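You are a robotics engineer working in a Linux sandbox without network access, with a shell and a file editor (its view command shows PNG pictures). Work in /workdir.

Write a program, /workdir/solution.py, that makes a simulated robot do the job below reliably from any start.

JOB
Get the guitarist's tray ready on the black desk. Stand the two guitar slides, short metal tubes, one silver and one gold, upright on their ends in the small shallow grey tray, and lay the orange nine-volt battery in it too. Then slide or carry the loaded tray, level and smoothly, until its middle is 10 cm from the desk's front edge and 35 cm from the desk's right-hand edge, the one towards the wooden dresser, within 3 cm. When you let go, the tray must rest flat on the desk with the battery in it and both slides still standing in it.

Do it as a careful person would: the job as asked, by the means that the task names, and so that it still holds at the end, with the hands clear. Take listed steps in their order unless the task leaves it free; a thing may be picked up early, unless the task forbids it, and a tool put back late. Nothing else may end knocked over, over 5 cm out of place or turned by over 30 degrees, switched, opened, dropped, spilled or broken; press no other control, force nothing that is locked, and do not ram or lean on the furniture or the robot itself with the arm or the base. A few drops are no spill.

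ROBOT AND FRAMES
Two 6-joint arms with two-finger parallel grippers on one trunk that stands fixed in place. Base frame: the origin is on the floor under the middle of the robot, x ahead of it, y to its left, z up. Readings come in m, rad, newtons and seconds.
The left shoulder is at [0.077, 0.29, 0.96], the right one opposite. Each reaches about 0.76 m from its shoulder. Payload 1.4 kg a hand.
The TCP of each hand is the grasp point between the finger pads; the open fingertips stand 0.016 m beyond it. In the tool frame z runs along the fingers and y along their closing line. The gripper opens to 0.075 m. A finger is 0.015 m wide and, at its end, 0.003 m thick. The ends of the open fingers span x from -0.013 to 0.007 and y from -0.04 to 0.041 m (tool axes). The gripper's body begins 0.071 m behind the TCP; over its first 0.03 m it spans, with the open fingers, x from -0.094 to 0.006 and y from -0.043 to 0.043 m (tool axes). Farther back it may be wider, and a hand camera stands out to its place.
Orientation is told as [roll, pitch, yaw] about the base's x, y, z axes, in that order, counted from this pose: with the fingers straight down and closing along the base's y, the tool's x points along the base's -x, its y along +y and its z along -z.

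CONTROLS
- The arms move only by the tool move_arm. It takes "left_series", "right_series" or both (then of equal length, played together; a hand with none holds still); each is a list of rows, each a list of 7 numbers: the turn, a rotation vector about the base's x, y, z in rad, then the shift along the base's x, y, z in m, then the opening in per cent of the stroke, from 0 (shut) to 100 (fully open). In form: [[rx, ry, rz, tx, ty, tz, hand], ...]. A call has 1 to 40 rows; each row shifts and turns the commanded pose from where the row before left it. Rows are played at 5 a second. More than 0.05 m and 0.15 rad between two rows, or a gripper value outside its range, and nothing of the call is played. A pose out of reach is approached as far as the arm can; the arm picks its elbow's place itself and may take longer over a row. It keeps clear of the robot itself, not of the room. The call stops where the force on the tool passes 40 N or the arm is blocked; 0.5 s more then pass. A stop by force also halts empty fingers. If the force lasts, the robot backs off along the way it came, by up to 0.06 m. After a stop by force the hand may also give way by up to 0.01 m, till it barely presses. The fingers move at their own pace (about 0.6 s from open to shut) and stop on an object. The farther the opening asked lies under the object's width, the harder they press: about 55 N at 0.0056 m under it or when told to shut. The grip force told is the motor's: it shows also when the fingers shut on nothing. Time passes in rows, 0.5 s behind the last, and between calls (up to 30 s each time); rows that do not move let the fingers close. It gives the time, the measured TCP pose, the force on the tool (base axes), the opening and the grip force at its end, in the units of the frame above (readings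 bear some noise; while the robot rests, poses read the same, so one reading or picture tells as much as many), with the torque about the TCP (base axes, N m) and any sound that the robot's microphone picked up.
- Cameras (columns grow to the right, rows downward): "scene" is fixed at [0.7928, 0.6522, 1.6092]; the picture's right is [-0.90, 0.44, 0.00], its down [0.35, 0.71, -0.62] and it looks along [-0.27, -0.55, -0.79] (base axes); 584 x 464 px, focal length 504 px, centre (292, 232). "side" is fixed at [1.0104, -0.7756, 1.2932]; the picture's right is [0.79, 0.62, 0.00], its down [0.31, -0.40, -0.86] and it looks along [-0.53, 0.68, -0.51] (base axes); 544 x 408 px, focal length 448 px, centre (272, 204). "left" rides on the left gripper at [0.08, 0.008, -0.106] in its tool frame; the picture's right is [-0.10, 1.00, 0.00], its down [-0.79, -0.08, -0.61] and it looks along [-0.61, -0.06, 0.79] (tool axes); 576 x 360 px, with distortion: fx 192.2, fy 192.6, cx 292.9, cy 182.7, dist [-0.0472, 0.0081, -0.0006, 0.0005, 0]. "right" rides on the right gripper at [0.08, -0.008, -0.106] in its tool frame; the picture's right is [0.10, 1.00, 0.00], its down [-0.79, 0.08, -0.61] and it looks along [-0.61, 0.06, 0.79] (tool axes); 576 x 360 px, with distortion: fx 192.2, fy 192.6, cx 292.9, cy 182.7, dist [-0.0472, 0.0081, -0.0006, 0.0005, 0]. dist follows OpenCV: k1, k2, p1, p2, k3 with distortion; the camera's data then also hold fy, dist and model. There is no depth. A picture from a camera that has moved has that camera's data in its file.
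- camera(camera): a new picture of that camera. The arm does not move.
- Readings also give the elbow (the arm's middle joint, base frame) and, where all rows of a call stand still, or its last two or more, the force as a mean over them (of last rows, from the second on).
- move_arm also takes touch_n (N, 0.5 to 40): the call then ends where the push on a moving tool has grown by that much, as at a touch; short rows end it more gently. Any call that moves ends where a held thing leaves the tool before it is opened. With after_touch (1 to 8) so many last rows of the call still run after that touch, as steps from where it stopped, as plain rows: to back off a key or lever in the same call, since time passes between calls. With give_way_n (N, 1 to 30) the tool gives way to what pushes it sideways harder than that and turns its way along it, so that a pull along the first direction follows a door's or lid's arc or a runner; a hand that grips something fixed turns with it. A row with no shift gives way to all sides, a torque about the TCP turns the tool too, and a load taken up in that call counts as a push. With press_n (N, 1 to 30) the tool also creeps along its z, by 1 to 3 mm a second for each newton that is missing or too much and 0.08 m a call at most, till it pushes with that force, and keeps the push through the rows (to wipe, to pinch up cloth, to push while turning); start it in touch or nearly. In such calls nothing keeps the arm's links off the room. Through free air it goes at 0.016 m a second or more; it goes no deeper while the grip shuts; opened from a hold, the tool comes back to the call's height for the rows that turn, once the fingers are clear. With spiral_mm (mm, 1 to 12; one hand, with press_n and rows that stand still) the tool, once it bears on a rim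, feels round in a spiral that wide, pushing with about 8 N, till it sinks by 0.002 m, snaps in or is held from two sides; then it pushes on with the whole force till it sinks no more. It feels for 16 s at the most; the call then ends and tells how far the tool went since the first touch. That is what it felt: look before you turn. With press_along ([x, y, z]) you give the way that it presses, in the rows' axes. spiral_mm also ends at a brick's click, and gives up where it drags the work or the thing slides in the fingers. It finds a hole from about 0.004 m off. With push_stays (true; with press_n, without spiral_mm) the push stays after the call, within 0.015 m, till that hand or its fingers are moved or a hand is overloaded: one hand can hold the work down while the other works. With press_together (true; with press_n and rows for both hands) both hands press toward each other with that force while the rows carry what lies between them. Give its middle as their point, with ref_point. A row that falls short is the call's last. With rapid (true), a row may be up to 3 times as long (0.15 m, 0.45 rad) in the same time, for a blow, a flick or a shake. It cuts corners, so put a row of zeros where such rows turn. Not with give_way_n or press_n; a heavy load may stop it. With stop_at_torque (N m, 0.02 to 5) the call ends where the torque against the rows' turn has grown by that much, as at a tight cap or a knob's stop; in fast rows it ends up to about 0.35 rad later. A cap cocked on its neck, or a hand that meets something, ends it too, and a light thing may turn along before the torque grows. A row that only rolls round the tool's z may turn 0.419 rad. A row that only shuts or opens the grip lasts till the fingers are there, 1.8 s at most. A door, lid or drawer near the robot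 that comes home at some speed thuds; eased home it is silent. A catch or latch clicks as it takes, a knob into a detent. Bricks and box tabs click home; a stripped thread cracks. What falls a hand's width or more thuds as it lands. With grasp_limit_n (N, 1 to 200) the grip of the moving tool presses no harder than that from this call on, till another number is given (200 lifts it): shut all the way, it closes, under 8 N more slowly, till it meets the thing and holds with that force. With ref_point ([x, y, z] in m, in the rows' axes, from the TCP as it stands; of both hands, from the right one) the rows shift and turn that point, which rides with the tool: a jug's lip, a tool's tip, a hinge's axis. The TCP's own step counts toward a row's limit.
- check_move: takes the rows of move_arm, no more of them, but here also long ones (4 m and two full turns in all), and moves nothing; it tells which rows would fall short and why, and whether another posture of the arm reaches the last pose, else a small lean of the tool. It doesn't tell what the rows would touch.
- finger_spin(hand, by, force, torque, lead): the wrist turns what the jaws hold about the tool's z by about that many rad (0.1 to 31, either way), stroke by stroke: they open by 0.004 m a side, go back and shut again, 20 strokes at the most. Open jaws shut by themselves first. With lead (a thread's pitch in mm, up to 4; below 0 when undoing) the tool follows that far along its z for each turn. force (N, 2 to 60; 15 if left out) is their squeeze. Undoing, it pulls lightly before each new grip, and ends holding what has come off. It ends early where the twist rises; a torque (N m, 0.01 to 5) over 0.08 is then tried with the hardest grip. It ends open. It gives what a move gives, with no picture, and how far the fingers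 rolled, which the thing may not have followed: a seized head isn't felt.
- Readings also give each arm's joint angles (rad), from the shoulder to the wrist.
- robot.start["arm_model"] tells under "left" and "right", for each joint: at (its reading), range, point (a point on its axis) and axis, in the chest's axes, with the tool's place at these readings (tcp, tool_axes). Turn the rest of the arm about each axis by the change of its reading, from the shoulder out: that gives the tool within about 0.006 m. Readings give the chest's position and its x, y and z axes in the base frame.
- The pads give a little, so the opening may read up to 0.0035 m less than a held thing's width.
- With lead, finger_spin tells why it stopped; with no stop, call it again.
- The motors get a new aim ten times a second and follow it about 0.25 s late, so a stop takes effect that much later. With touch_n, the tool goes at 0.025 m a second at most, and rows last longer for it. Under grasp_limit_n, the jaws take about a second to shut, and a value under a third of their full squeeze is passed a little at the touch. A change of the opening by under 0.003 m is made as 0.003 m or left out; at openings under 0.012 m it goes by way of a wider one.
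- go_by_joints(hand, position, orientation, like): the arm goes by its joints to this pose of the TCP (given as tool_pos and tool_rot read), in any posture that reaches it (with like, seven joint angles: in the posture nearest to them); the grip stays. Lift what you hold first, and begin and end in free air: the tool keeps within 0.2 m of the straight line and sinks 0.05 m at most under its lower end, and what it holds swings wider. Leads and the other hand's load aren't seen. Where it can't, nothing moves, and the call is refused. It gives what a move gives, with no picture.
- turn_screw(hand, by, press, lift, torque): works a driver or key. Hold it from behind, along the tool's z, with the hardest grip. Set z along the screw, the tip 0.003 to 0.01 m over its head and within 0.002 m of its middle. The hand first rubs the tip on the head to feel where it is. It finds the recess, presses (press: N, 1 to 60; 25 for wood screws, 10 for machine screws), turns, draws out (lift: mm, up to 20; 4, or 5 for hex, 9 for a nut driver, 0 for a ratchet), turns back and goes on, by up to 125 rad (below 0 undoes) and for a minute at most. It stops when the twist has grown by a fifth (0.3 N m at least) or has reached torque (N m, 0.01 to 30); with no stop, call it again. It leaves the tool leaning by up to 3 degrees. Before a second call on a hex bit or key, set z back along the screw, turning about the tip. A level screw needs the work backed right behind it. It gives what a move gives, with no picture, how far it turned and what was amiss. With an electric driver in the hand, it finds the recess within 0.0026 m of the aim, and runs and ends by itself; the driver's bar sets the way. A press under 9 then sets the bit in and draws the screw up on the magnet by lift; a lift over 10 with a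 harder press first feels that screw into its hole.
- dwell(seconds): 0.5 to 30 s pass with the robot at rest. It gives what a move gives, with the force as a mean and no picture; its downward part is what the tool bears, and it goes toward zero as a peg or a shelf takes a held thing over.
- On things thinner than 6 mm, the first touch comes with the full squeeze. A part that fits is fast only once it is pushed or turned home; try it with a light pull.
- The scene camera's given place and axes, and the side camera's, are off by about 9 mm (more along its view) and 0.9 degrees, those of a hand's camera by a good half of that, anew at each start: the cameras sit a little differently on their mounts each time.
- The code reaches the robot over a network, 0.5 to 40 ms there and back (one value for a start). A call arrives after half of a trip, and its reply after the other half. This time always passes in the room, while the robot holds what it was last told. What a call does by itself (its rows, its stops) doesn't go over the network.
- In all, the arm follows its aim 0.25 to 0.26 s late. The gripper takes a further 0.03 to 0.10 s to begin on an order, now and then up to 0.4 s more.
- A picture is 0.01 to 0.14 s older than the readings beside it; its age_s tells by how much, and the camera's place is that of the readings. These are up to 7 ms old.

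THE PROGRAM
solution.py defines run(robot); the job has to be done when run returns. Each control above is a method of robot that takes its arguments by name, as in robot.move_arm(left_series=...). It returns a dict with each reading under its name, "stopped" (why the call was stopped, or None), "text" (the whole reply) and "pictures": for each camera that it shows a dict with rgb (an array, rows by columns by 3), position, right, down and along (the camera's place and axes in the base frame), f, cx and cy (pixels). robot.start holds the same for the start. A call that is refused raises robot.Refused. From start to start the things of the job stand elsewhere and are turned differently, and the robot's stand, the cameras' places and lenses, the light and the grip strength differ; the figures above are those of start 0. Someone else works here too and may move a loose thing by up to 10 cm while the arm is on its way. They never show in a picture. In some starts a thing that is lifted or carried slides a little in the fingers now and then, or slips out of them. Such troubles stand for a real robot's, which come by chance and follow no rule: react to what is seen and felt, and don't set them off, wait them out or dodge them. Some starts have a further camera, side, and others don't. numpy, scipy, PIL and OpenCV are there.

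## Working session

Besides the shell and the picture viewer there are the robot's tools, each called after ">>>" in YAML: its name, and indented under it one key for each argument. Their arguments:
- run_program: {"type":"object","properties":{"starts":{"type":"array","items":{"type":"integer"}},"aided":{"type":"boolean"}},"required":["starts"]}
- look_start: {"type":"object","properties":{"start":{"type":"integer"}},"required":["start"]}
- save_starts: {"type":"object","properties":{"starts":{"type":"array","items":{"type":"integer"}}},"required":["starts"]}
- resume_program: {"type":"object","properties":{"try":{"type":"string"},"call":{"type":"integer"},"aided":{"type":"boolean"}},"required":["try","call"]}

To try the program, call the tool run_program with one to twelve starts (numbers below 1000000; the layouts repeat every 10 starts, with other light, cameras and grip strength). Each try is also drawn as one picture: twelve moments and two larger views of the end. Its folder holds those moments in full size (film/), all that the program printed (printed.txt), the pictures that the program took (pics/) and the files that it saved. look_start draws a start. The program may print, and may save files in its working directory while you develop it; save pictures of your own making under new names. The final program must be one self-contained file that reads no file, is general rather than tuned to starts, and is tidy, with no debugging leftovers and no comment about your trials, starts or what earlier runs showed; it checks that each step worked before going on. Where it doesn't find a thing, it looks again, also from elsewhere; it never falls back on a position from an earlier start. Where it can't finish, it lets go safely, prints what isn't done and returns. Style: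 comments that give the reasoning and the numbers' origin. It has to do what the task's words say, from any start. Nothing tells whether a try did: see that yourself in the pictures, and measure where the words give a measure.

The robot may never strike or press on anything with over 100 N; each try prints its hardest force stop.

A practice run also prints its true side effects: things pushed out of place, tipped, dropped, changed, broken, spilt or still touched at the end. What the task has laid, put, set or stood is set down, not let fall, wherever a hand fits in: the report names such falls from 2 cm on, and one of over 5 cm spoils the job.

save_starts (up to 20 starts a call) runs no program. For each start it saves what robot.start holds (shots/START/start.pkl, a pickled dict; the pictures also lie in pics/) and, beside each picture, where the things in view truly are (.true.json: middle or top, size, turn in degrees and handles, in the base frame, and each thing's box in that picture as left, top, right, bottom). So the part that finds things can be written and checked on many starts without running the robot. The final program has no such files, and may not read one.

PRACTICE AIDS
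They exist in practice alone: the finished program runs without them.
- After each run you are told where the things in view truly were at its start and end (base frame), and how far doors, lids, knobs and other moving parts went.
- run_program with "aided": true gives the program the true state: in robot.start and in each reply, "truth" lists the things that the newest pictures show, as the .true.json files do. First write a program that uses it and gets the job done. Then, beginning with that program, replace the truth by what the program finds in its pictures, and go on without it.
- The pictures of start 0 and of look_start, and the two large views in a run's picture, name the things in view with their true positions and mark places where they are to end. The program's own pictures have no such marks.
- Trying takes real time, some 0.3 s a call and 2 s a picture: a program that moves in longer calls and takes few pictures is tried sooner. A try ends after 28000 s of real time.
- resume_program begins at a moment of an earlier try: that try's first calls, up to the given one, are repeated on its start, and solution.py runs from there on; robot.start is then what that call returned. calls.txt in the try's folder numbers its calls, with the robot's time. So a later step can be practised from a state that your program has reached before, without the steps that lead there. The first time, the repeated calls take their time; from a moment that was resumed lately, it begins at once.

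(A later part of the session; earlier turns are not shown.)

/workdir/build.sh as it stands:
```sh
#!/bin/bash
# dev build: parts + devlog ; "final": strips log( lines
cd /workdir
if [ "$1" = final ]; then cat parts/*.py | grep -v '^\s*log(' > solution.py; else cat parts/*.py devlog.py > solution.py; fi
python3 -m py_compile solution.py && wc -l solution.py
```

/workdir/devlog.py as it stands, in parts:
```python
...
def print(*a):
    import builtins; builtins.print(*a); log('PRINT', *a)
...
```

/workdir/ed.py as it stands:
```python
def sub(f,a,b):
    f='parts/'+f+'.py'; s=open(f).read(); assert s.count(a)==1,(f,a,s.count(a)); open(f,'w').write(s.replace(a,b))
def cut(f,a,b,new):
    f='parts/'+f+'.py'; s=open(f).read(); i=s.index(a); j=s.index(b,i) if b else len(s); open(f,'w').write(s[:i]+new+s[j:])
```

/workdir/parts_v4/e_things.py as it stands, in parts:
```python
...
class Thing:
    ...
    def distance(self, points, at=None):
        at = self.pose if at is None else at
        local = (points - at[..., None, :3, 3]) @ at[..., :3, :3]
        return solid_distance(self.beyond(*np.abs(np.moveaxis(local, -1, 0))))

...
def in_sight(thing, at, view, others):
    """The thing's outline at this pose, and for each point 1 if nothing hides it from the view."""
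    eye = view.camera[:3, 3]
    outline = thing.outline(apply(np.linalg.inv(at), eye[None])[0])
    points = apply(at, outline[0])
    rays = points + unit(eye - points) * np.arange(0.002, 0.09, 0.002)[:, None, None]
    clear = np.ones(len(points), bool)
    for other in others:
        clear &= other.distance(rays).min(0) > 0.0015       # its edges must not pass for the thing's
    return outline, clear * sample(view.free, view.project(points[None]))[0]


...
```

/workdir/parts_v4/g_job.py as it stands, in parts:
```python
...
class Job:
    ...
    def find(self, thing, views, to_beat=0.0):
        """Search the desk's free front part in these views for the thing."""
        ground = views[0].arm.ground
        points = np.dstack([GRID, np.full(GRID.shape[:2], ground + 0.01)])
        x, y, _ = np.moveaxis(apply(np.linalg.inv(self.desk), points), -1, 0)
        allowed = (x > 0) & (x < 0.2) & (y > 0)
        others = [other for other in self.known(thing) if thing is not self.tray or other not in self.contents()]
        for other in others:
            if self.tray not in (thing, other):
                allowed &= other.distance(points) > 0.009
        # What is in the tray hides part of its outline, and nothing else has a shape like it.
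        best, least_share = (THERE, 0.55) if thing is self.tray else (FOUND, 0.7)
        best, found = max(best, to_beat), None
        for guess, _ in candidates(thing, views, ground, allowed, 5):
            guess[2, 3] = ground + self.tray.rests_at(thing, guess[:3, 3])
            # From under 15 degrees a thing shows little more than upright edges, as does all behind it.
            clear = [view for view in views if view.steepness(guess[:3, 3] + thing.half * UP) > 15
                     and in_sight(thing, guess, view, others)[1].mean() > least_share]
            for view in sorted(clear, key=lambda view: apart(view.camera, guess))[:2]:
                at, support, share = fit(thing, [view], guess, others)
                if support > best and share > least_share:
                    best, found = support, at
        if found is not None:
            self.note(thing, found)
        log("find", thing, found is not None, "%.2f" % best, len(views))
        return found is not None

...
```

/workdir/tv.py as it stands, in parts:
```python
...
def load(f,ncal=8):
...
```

```bash
cd /workdir; cat devlog.py; cat tr.py; cat ev.py
```

```text
# ---- development wrapper (not part of the final program) ----
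import pickle as _pickle, time as _time
_S = {'truth': [], 'clock': 0, 'n': 0, 'out': [], 'looks': []}
_K = {'slide': 'guitar slide', 'tray': 'cell tray', 'battery': 'nine volt battery'}
def _show(a):
    if isinstance(a, Thing):
        if a.pose is None: return a.name + ':none'
        s = '%s%s(%.0f %.0f %.0f|%.0f)' % (a.name, '?' * a.lost, *(1e3 * a.place), np.degrees(heading(a.pose)))
        T = [t for t in _S['truth'] or [] if t['name'] == _K[a.name]]
        if T:
            t = min(T, key=lambda t: np.linalg.norm(t['centre'] - a.place))
            s += ' err(%.0f %.0f %.0f) tilt %s' % (*(1e3 * (a.place - t['centre'])), t.get('tilt'))
        return s
    return str(a)
def log(*a):
    if len(a) == 1 and isinstance(a[0], Job): _S['job'] = a[0]; return
    _S['out'].append(' '.join(['[%d %.0fs]' % (_S['n'], _S['clock']), *map(_show, a)]))
def print(*a):
    import builtins; builtins.print(*a); log('PRINT', *a)
_look = Job.look
def _look2(self, arm):
    try: return _look(self, arm)
    finally: _S['looks'].append((_S['n'], arm.side, [(t.name, t.pose, t.lost) for t in self.things]))
Job.look = _look2
class _Spy:
    def __init__(s, robot):
        s._r = robot; s.start = robot.start; s.Refused = robot.Refused; s.log = []
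    def __getattr__(s, name):
        def call(**k):
            r = getattr(s._r, name)(**k); s.log.append((name, k, r)); _S['n'] += 1
            _S['clock'] = r.get('clock', _S['clock'])
            if r.get('truth'): _S['truth'] = r['truth']
            return r
        return call
_run = run
def run(robot):
    spy = _Spy(robot); t = _time.process_time()
    try:
        _run(spy)
    finally:
        print('cpu', round(_time.process_time() - t, 1))
        _pickle.dump((dict(robot.start), spy.log), open('log.pkl', 'wb'))
        _pickle.dump({a.side: (a.mount, a.offsets) for a in _S['job'].arms}, open('cal.pkl', 'wb'))
        _pickle.dump(_S['looks'], open('looks.pkl', 'wb')); open('dev.txt', 'w').write('\n'.join(_S['out']) + '\n')
# python3 tr.py RUN a b : per-call trace
from tv import *
d=glob.glob(f'runs/{sys.argv[1]}*')[0]; S,log_=pickle.load(open(d+'/log.pkl','rb')); rb=Rb(); rb.start=S
arms={h:Arm(rb,h) for h in('left','right')}
for h,(m,o) in pickle.load(open(d+'/cal.pkl','rb')).items(): arms[h].mount,arms[h].offsets=m,o
cmd={h:arms[h].read for h in arms}
for n,(name,k,r) in enumerate(log_,1):
    if name!='move_arm': continue
    h='left' if 'left_series' in k else 'right'; a=arms[h]; a.take(r)
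    for row in k[h+'_series']: cmd[h]=pose(cmd[h][:3,3]+row[3:6],turn(row[:3])@cmd[h][:3,:3])
    if r['stopped']: cmd[h]=a.read
    if int(sys.argv[2])<=n<=int(sys.argv[3]):
        t=a.tool; T=[x for x in r.get('truth') or [] if x['name'] in KIND]; x=min(T,key=lambda x:np.linalg.norm(x['centre']-t[:3,3])) if T else None
        print(n,h[0],len(k[h+'_series']),'tool',(1e3*t[:3,3]).round(),'y%.0f l%.0f'%(np.degrees(wrap(heading(t)+np.pi)),np.degrees(np.arccos(-t[2,2]))),'cmd-read',(1e3*(cmd[h]-a.read)[:3,3]).round(),'reach %.0f'%(1e3*a.reach(t[None])[0]),'F',np.round(r[h+'_force']),x and (x['name'][-5:],(1e3*np.array(x['centre'])).round().tolist(),x['tilt']),*( [np.round(a.joints,2).tolist()] if len(sys.argv)>4 else []))
# events of runs: stops, prints, true slips, true moves of things not held, final offsets
from scipy.optimize import linear_sum_assignment as lsa
import pickle, sys, glob, numpy as np
from scipy.spatial.transform import Rotation as R
NAMES=('guitar slide','nine volt battery','cell tray')
for d in [d for a in sys.argv[1:] for d in sorted(glob.glob(f'runs/{a}*'))]:
    start, log = pickle.load(open(d+'/log.pkl','rb')); out=[]
    T=[dict(t,centre=np.array(t['centre'])) for t in start.get('truth') or [] if t['name'] in NAMES]; held=None; ref={}
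    ref=[t['centre'] for t in T]; h=None
    for n,(name,k,r) in enumerate(log,1):
        if r.get('stopped'): out.append(f"{n} STOP {r['stopped'][:70]}")
        if name=='camera': continue
        side='left' if 'left_series' in k else 'right'; p=np.array(r[side+'_tool_pos'])
        N=[dict(t,centre=np.array(t['centre'])) for t in r.get('truth') or [] if t['name'] in NAMES]
        if N:
            C=np.array([[np.linalg.norm(o['centre']-t['centre'])**.5+9*(o['name']!=t['name']) for o in T] for t in N]).reshape(len(N),-1)
            if held is not None: C[:,held]=[np.linalg.norm(p-t['centre'])**.5*.5+9*(T[held]['name']!=t['name']) for t in N]
            I,J=lsa(C); done=set()
            for i,j in zip(I,J):
                if C[i,j]<5: T[j].update(N[i]); done.add(i)
            for i in set(range(len(N)))-done: T.append(N[i]); ref.append(N[i]['centre'])
        if not T: continue
        if 'grasp_limit_n' in k:
            held=min([i for i,t in enumerate(T) if (t['name']=='cell tray')==(r[side+'_width']<.006)],key=lambda i:np.linalg.norm(T[i]['centre']-p)); h=(T[held]['centre']-p)[2]
        elif held is not None and k[side+'_series'][-1][6]>0: ref=[t['centre'] for t in T]; held=None
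        elif held is not None:
            e=(T[held]['centre']-p)[2]-h
            if abs(e)>.007 or T[held]['tilt']>6: out.append(f"{n} held {T[held]['name'][-7:]} dz {1e3*e:.0f} tilt {T[held]['tilt']} z {T[held]['centre'][2]} w {1e3*r[side+'_width']:.1f}"); h+=e
        if held is not None and T[held]['name']=='cell tray': continue
        for i,t in enumerate(T):
            if i!=held and np.linalg.norm(t['centre']-ref[i])>.004: out.append(f"{n} moved {t['name'][-7:]} {(1e3*(t['centre']-ref[i])).round()} tilt {t['tilt']}"); ref[i]=t['centre']
    out+=[l.strip().replace('PRINT','>') for l in open(d+'/dev.txt') if 'PRINT' in l and 'cpu' not in l and 'Done' not in l]
    print(d[5:],len(log),'; '.join(out))
```

```bash
cd /workdir; awk -F'[][ ]' '$2>=84 && $2<=134' runs/017_start159/dev.txt | cut -c1-150 | head -120; python3 tr.py 017_start159 100 130 | cut -c1-200
```

```text
[84 131s] held 0.84 0.77 [  0.   -0.1 -12.9] 0.53
[84 131s] see slide(502 -88 796|-37) err(1 -2 -3) tilt 7
[84 131s] see tray(517 -131 765|90) err(1 0 -2) tilt 0 0.89 0.77 
[84 131s] PRINT the slide has slid in the fingers
[85 131s] held 0.77 0.77 [-0.7 -0.1  0.2] 0.77
[85 131s] see slide(501 -88 796|-37) err(-0 -2 -3) tilt 7
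[85 131s] see tray(517 -130 764|90) err(1 1 -3) tilt 0 0.91 0.80 
[86 132s] lower [ 1.1 -1.3  0.4]
[88 135s] lowered [-1.9  0.5 -0.1]
[93 140s] see tray(516 -130 762|89) err(-0 0 -5) tilt 0 0.89 0.82 
[93 140s] see slide(529 -170 783|47) err(-1 -1 -6) tilt 0 0.63 1.00 
[93 140s] find slide(496 -85 787|0) err(-3 -0 -2) tilt 0 True 1.06 1
[96 149s] see tray(516 -129 762|88) err(0 1 -5) tilt 0 1.00 0.78 
[96 149s] see slide(498 -84 786|-1) err(-1 1 -3) tilt 0 1.30 0.74 
[98 152s] see tray(517 -130 761|87) err(1 0 -6) tilt 0 0.85 0.69 
[98 152s] see slide(498 -84 786|-2) err(-1 1 -3) tilt 0 1.37 0.72 
[100 156s] see slide(500 -86 786|-2) err(1 -1 -3) tilt 0 1.17 0.72 
[102 160s] see slide(499 -84 786|-2) err(-0 1 -3) tilt 0 1.27 0.74 
[102 160s] see slide(497 -84 786|-40) err(-2 1 -3) tilt 0 1.37 0.36 
[102 160s] transfer slide direct 5.6 pick 5.6 put 7.1 right
[106 167s] see tray(518 -131 762|89) err(2 -1 -5) tilt 0 0.93 0.73 
[106 167s] close_in 2.5
[108 169s] see tray(519 -130 762|89) err(3 -0 -5) tilt 0 0.89 0.69 
[108 169s] close_in 1.0
[109 171s] grip slide(498 -86 786|16) err(-1 0 -3) tilt 0 width 23.8
[109 171s] put 7.7 [-21.  12.]
[111 173s] held 1.28 0.38 [4.  1.  4.5] 1.28
[111 173s] see slide(499 -87 807|16) err(1 0 -1) tilt 1
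[111 173s] see tray(520 -131 761|90) err(4 -1 -6) tilt 0 1.02 0.68 
[111 173s] PRINT the slide has slid in the fingers
[111 173s] put 7.7 [-21.  12.]
[113 175s] held 1.34 0.43 [ 0.5 -0.  -0.3] 1.34
[113 175s] see slide(499 -87 840|16) err(2 -0 -2) tilt 1
[113 175s] see tray(520 -131 760|90) err(4 -1 -7) tilt 0 1.03 0.73 
[113 175s] see slide(500 -87 785|1) err(3 0 -57) tilt 1 0.31 0.48 
[115 178s] held 1.36 0.42 [-0.   0.2 -0.1] 1.36
[115 178s] see slide(508 -151 839|12) err(1 -1 -2) tilt 0
[115 178s] see tray(519 -132 761|90) err(3 -2 -6) tilt 0 1.00 0.61 
[115 178s] see slide(499 -87 785|1) err(-8 63 -56) tilt 0 0.21 0.93 
[115 178s] find slide(499 -87 785|1) err(-8 63 -56) tilt 0 False 0.80 1
[120 183s] held 1.28 0.41 [-0.1  0.  -0. ] 1.28
[120 183s] see slide(508 -152 809|11) err(1 -1 -5) tilt 1
[120 183s] see tray(517 -131 764|90) err(1 -1 -3) tilt 0 1.10 0.76 
[120 183s] see slide?(499 -87 785|1) err(-8 64 -29) tilt 1 0.13 0.93 
[120 183s] find slide?(499 -87 785|1) err(-8 64 -29) tilt 1 False 0.80 1
[125 187s] held 1.30 0.42 [-0.1  0.   0.1] 1.30
[125 187s] see slide(505 -152 805|12) err(1 -1 -5) tilt 1
[125 187s] see tray(517 -132 764|90) err(-0 -1 -3) tilt 0 1.12 0.75 
[125 187s] see slide?(499 -87 785|1) err(-5 64 -25) tilt 1 0.16 0.93 
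[125 187s] find slide?(499 -87 785|1) err(-5 64 -25) tilt 1 False 0.80 1
[125 187s] close_in 1.3
[128 193s] PRINT the right hand is held up by something
[129 193s] held 1.33 0.42 [ 0.1 -0.2 -0.1] 1.33
[129 193s] see slide(498 -154 813|12) err(1 0 -2) tilt 1
[129 193s] see tray(518 -131 766|90) err(1 0 -1) tilt 0 1.12 0.75 
[129 193s] see slide?(499 -87 785|1) err(2 67 -30) tilt 1 0.14 0.90 
[129 193s] find slide?(499 -87 785|1) err(2 67 -30) tilt 1 False 0.80 1
[131 195s] held 1.25 0.42 [ 0.2 -0.1 -0.2] 1.25
[131 195s] see slide(499 -185 808|8) err(2 -1 -3) tilt 1
[131 195s] see tray(518 -132 766|90) err(1 -1 -1) tilt 0 1.12 0.62 
[131 195s] see slide?(499 -87 785|1) err(-32 82 -4) tilt 0 0.14 0.91 
[131 195s] find slide?(499 -87 785|1) err(-32 82 -4) tilt 0 False 0.80 1
[133 198s] held 1.39 0.43 [-0.   0.1  0. ] 1.39
[133 198s] see slide(501 -254 803|1) err(1 -1 -2) tilt 1
[133 198s] see tray(518 -130 765|90) err(1 1 -2) tilt 0 0.88 1.00 
[133 198s] see slide?(499 -87 785|1) err(-32 82 -4) tilt 0 0.32 0.91 
[133 198s] find slide(531 -170 787|0) err(-0 -1 -2) tilt 0 True 1.05 1
[133 198s] PRINT the slide has moved
101 r 17 tool [420. -41. 938.] y30 l30 cmd-read [2. 5. 1.] reach 82 F [-2. -2. -1.] ('slide', [499.0, -85.0, 789.0], 0)
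103 r 10 tool [453. -94. 893.] y14 l8 cmd-read [ 2. -1. -1.] reach 60 F [-10.  -5.  -1.] ('slide', [499.0, -85.0, 789.0], 0)
104 r 11 tool [499. -83. 837.] y14 l9 cmd-read [ 0. -2. -3.] reach 36 F [-8. -3. -1.] ('slide', [499.0, -85.0, 789.0], 0)
105 r 2 tool [497. -84. 836.] y14 l8 cmd-read [ 0. -2. -3.] reach 36 F [-7. -3. -1.] ('slide', [499.0, -85.0, 789.0], 0)
107 r 7 tool [499. -85. 795.] y15 l8 cmd-read [-3. -3. -7.] reach 44 F [6. 3. 0.] ('slide', [499.0, -85.0, 789.0], 0)
109 r 1 tool [496. -88. 791.] y16 l8 cmd-read [ 0. -1. -3.] reach 46 F [-1. -0.  2.] ('slide', [499.0, -86.0, 789.0], 0)
110 r 5 tool [495. -88. 811.] y16 l7 cmd-read [ 5.  2. 14.] reach 41 F [-1. -0. -4.] ('slide', [498.0, -87.0, 808.0], 1)
112 r 6 tool [494. -88. 845.] y16 l7 cmd-read [ 5.  1. 15.] reach 34 F [ 0.  1. -3.] ('slide', [497.0, -87.0, 842.0], 1)
114 r 10 tool [ 503. -152.  844.] y12 l8 cmd-read [ 2. -1. 10.] reach 53 F [ 5.  2. -0.] ('slide', [507.0, -150.0, 841.0], 0)
116 r 6 tool [ 503. -153.  815.] y12 l8 cmd-read [ -1.  -2. -12.] reach 62 F [2. 1. 5.] ('slide', [507.0, -151.0, 814.0], 1)
117 r 2 tool [ 503. -153.  815.] y12 l8 cmd-read [ -1.  -2. -17.] reach 62 F [2. 2. 7.] ('slide', [507.0, -151.0, 814.0], 1)
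118 r 2 tool [ 503. -153.  814.] y11 l8 cmd-read [ -1.  -2. -20.] reach 62 F [-6. -1.  6.] ('slide', [507.0, -151.0, 814.0], 1)
119 r 2 tool [ 503. -153.  814.] y11 l8 cmd-read [ -0.  -2. -22.] reach 62 F [-6. -0.  8.] ('slide', [507.0, -151.0, 814.0], 1)
121 r 2 tool [ 503. -153.  814.] y12 l9 cmd-read [  0.  -1. -11.] reach 66 F [4. 2. 7.] ('slide', [506.0, -151.0, 813.0], 1)
122 r 2 tool [ 502. -153.  813.] y12 l9 cmd-read [ -3.  -3. -16.] reach 66 F [-4. -1.  5.] ('slide', [506.0, -151.0, 813.0], 1)
123 r 2 tool [ 501. -152.  812.] y12 l8 cmd-read [ -5.  -4. -18.] reach 66 F [-2.  0.  6.] ('slide', [505.0, -151.0, 811.0], 1)
124 r 2 tool [ 500. -153.  810.] y12 l8 cmd-read [ -5.  -4. -18.] reach 67 F [-5. -0.  6.] ('slide', [504.0, -151.0, 810.0], 1)
126 r 6 tool [ 500. -153.  808.] y12 l8 cmd-read [ -4.  -4. -28.] reach 67 F [-4. -0. 10.] ('slide', [504.0, -151.0, 809.0], 1)
127 r 5 tool [ 500. -154.  808.] y12 l8 cmd-read [ -5.  -5. -35.] reach 67 F [-3. -0. 12.] ('slide', [504.0, -151.0, 809.0], 1)
128 r 6 tool [ 493. -155.  818.] y12 l6 cmd-read [ 7.  2. 15.] reach 64 F [-0. -1. -3.] ('slide', [497.0, -154.0, 815.0], 1)
130 r 6 tool [ 494. -186.  813.] y9 l7 cmd-read [ 3. -2.  9.] reach 76 F [ 4.  1. -1.] ('slide', [497.0, -184.0, 811.0], 1)
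```

```bash
cd /workdir; cat tv.py | head -40; python3 - <<'E'
import pickle, numpy as np
L=pickle.load(open('runs/017_start159/looks.pkl','rb'))
for n,s,T in L:
    if 74<=n<=103: print(n,s,[(t,(1e3*p[:3,3]).round().tolist(),l) for t,p,l in T[:3]])
E
awk -F'[][ ]' '$2>=66 && $2<=84' runs/017_start159/dev.txt | cut -c1-150; python3 tr.py 017_start159 80 100 | cut -c1-200
```

```text
import pickle,glob,sys,time,os
for f in sorted(glob.glob('parts/*.py')): exec(open(f).read())
np.set_printoptions(suppress=True,linewidth=200,precision=1)
class Rb: pass
def load(f,ncal=8):
    S,log=pickle.load(open(f,'rb')); rb=Rb(); rb.start=S
    arms={h:Arm(rb,h) for h in('left','right')}; V={h:[] for h in arms}
    for idx,(n,k,r) in enumerate(log):
        if n in('move_arm','dwell'):
            for a in arms.values(): a.take(r)
        elif n=='camera' and k['camera'] in arms:
            v=View(arms[k['camera']],r['pictures'][k['camera']]); v.n=idx+1; v.truth=r.get('truth'); v.rgb=r['pictures'][k['camera']]['rgb']; V[k['camera']].append(v)
    c=f.replace('log.pkl','cal.pkl')
    if not os.path.exists(c):
        for h,a in arms.items():
            if len(V[h])>=ncal: fit_mount(a,V[h][:ncal]); fit_joints(a,V[h][:ncal])
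        pickle.dump({h:(a.mount,a.offsets) for h,a in arms.items()},open(c,'wb'))
    for h,(m,o) in pickle.load(open(c,'rb')).items(): arms[h].mount,arms[h].offsets=m,o
    return arms,V,S
KIND={'guitar slide':Slide,'cell tray':Tray,'nine volt battery':Battery}
def things(truth):
    out=[]
    for t in truth:
        if t['name'] in KIND: o=KIND[t['name']](); o.pose=pose(t['centre'],turn_z(np.radians(t['yaw']))); o.tilt=t['tilt']; out.append(o)
    return out
log=lambda *a:None
76 left [('tray', [514.0, -132.0, 762.0], False), ('slide', [529.0, -172.0, 783.0], False), ('slide', [504.0, -56.0, 810.0], False)]
81 left [('tray', [515.0, -131.0, 763.0], False), ('slide', [529.0, -170.0, 784.0], False), ('slide', [501.0, -87.0, 795.0], False)]
84 left [('tray', [517.0, -131.0, 765.0], False), ('slide', [532.0, -170.0, 786.0], False), ('slide', [502.0, -88.0, 796.0], False)]
85 left [('tray', [517.0, -130.0, 764.0], False), ('slide', [532.0, -170.0, 786.0], False), ('slide', [501.0, -88.0, 796.0], False)]
93 left [('tray', [516.0, -130.0, 762.0], False), ('slide', [496.0, -85.0, 787.0], False), ('slide', [501.0, -89.0, 782.0], False)]
96 right [('tray', [516.0, -129.0, 762.0], False), ('slide', [498.0, -84.0, 786.0], False), ('slide', [503.0, -87.0, 782.0], False)]
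98 right [('tray', [517.0, -130.0, 761.0], False), ('slide', [498.0, -84.0, 786.0], False), ('slide', [504.0, -88.0, 781.0], False)]
100 right [('tray', [517.0, -130.0, 761.0], False), ('slide', [500.0, -86.0, 786.0], False), ('slide', [504.0, -88.0, 781.0], False)]
102 right [('tray', [517.0, -130.0, 761.0], False), ('slide', [499.0, -84.0, 786.0], False), ('slide', [497.0, -84.0, 786.0], False)]
[68 111s] see slide(506 142 780|-18) err(1 -2 -5) tilt 0 1.07 1.00 
[68 111s] close_in 1.1
[70 113s] see slide(508 141 779|-18) err(3 -3 -6) tilt 0 0.94 1.00 
[70 113s] see battery(471 252 763|51) err(1 0 -5) tilt 0 1.09 0.41 
[70 113s] close_in 1.9
[71 115s] grip slide(508 141 779|-18) err(3 -1 -6) tilt 0 width 24.2
[71 115s] put 7.5 [-21.  15.]
[73 117s] held 0.99 0.58 [ 1.5 -0.6  0.3] 0.99
[73 117s] see slide(505 141 809|-18) err(3 -2 -5) tilt 1
[73 117s] see battery(472 252 763|50) err(2 -0 -5) tilt 0 1.14 0.35 
[76 124s] held 1.15 0.57 [-0.3  0.1  0.3] 1.15
[76 124s] see slide(504 -56 810|-34) err(1 -3 -4) tilt 1
[76 124s] see tray(514 -132 762|90) err(-2 -1 -5) tilt 0 0.83 0.71 
[77 125s] PRINT FAULT at -9
[81 128s] held 0.99 0.67 [ -0.1   0.6 -12.3] 0.61
[81 128s] see slide(501 -87 795|-37) err(2 -3 -4) tilt 1
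[81 128s] see tray(515 -131 763|90) err(-1 0 -4) tilt 0 0.83 0.75 
[81 128s] PRINT the slide has slid in the fingers
[81 128s] put 7.5 [-21.  15.]
[84 131s] held 0.84 0.77 [  0.   -0.1 -12.9] 0.53
[84 131s] see slide(502 -88 796|-37) err(1 -2 -3) tilt 7
[84 131s] see tray(517 -131 765|90) err(1 0 -2) tilt 0 0.89 0.77 
[84 131s] PRINT the slide has slid in the fingers
80 l 3 tool [498. -85. 814.] y-37 l42 cmd-read [ 2. -3. -0.] reach 70 F [-6.  7.  2.] ('slide', [499.0, -84.0, 799.0], 1)
82 l 3 tool [495. -84. 822.] y-37 l42 cmd-read [ 6. -6. 19.] reach 70 F [-0.  1. -5.] ('slide', [497.0, -83.0, 805.0], 2)
83 l 2 tool [498. -86. 829.] y-37 l43 cmd-read [ 6. -5. 17.] reach 70 F [ 6. -5. -3.] ('slide', [500.0, -86.0, 799.0], 7)
86 l 3 tool [497. -85. 821.] y-37 l43 cmd-read [ 1. -0. -5.] reach 70 F [0. 0. 2.] ('slide', [499.0, -85.0, 792.0], 7)
87 l 4 tool [498. -86. 819.] y-37 l43 cmd-read [ 0. -0. -8.] reach 70 F [-2.  1.  2.] ('slide', [500.0, -86.0, 790.0], 7)
88 l 3 tool [500. -87. 818.] y-37 l44 cmd-read [ -2.   0. -10.] reach 70 F [-5.  5.  3.] ('slide', [502.0, -88.0, 790.0], 6)
89 l 1 tool [499. -87. 817.] y-37 l44 cmd-read [-1.  1. -9.] reach 69 F [-1.  3.  2.] ('slide', [499.0, -85.0, 789.0], 0)
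90 l 7 tool [500. -87. 859.] y-37 l44 cmd-read [ 2. -3. 13.] reach 70 F [ 0.  1. -3.] ('slide', [499.0, -85.0, 789.0], 0)
91 l 5 tool [463. -60. 920.] y-37 l44 cmd-read [-2.  1.  4.] reach 68 F [ 4. -4. -1.] ('slide', [499.0, -85.0, 789.0], 0)
92 l 1 tool [463. -60. 920.] y-37 l44 cmd-read [-2.  1.  4.] reach 68 F [ 4. -2.  0.] ('slide', [499.0, -85.0, 789.0], 0)
94 l 22 tool [340. 331. 970.] y-0 l12 cmd-read [1. 1. 0.] reach 87 F [-4. -2. -1.] ('ttery', [470.0, 252.0, 768.0], 0)
95 r 15 tool [ 470. -100.  899.] y-5 l28 cmd-read [ 2.  3. -0.] reach 110 F [-4. -4. -1.] ('slide', [499.0, -85.0, 789.0], 0)
97 r 10 tool [478. -21. 885.] y20 l38 cmd-read [ 0.  2. -2.] reach 84 F [-1. -2.  1.] ('slide', [499.0, -85.0, 789.0], 0)
99 r 15 tool [ 420. -159.  910.] y-20 l18 cmd-read [-1. -1.  5.] reach 132 F [4. 3. 0.] ('slide', [499.0, -85.0, 789.0], 0)
```

```bash
cd /workdir; python3 - <<'E'
from ed import *
sub('g_job','''        for other in others:
            if self.tray not in (thing, other):
                allowed &= other.distance(points) > 0.009
''','''        rivals = [other for other in others if self.tray not in (thing, other)]
        for rival in rivals:
            allowed &= rival.distance(points) > 0.009
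''')
sub('g_job','''                if support > best and share > least_share:
                    best, found = support, at
''','''                # The slides look alike, so a fit that has wandered onto a known thing does not count.
                taken = any(rival.distance(at[None, :3, 3])[0] < 0.005 for rival in rivals)
                if support > best and share > least_share and not taken:
                    best, found = support, at
''')
E
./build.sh
```

```text
1381 solution.py
```

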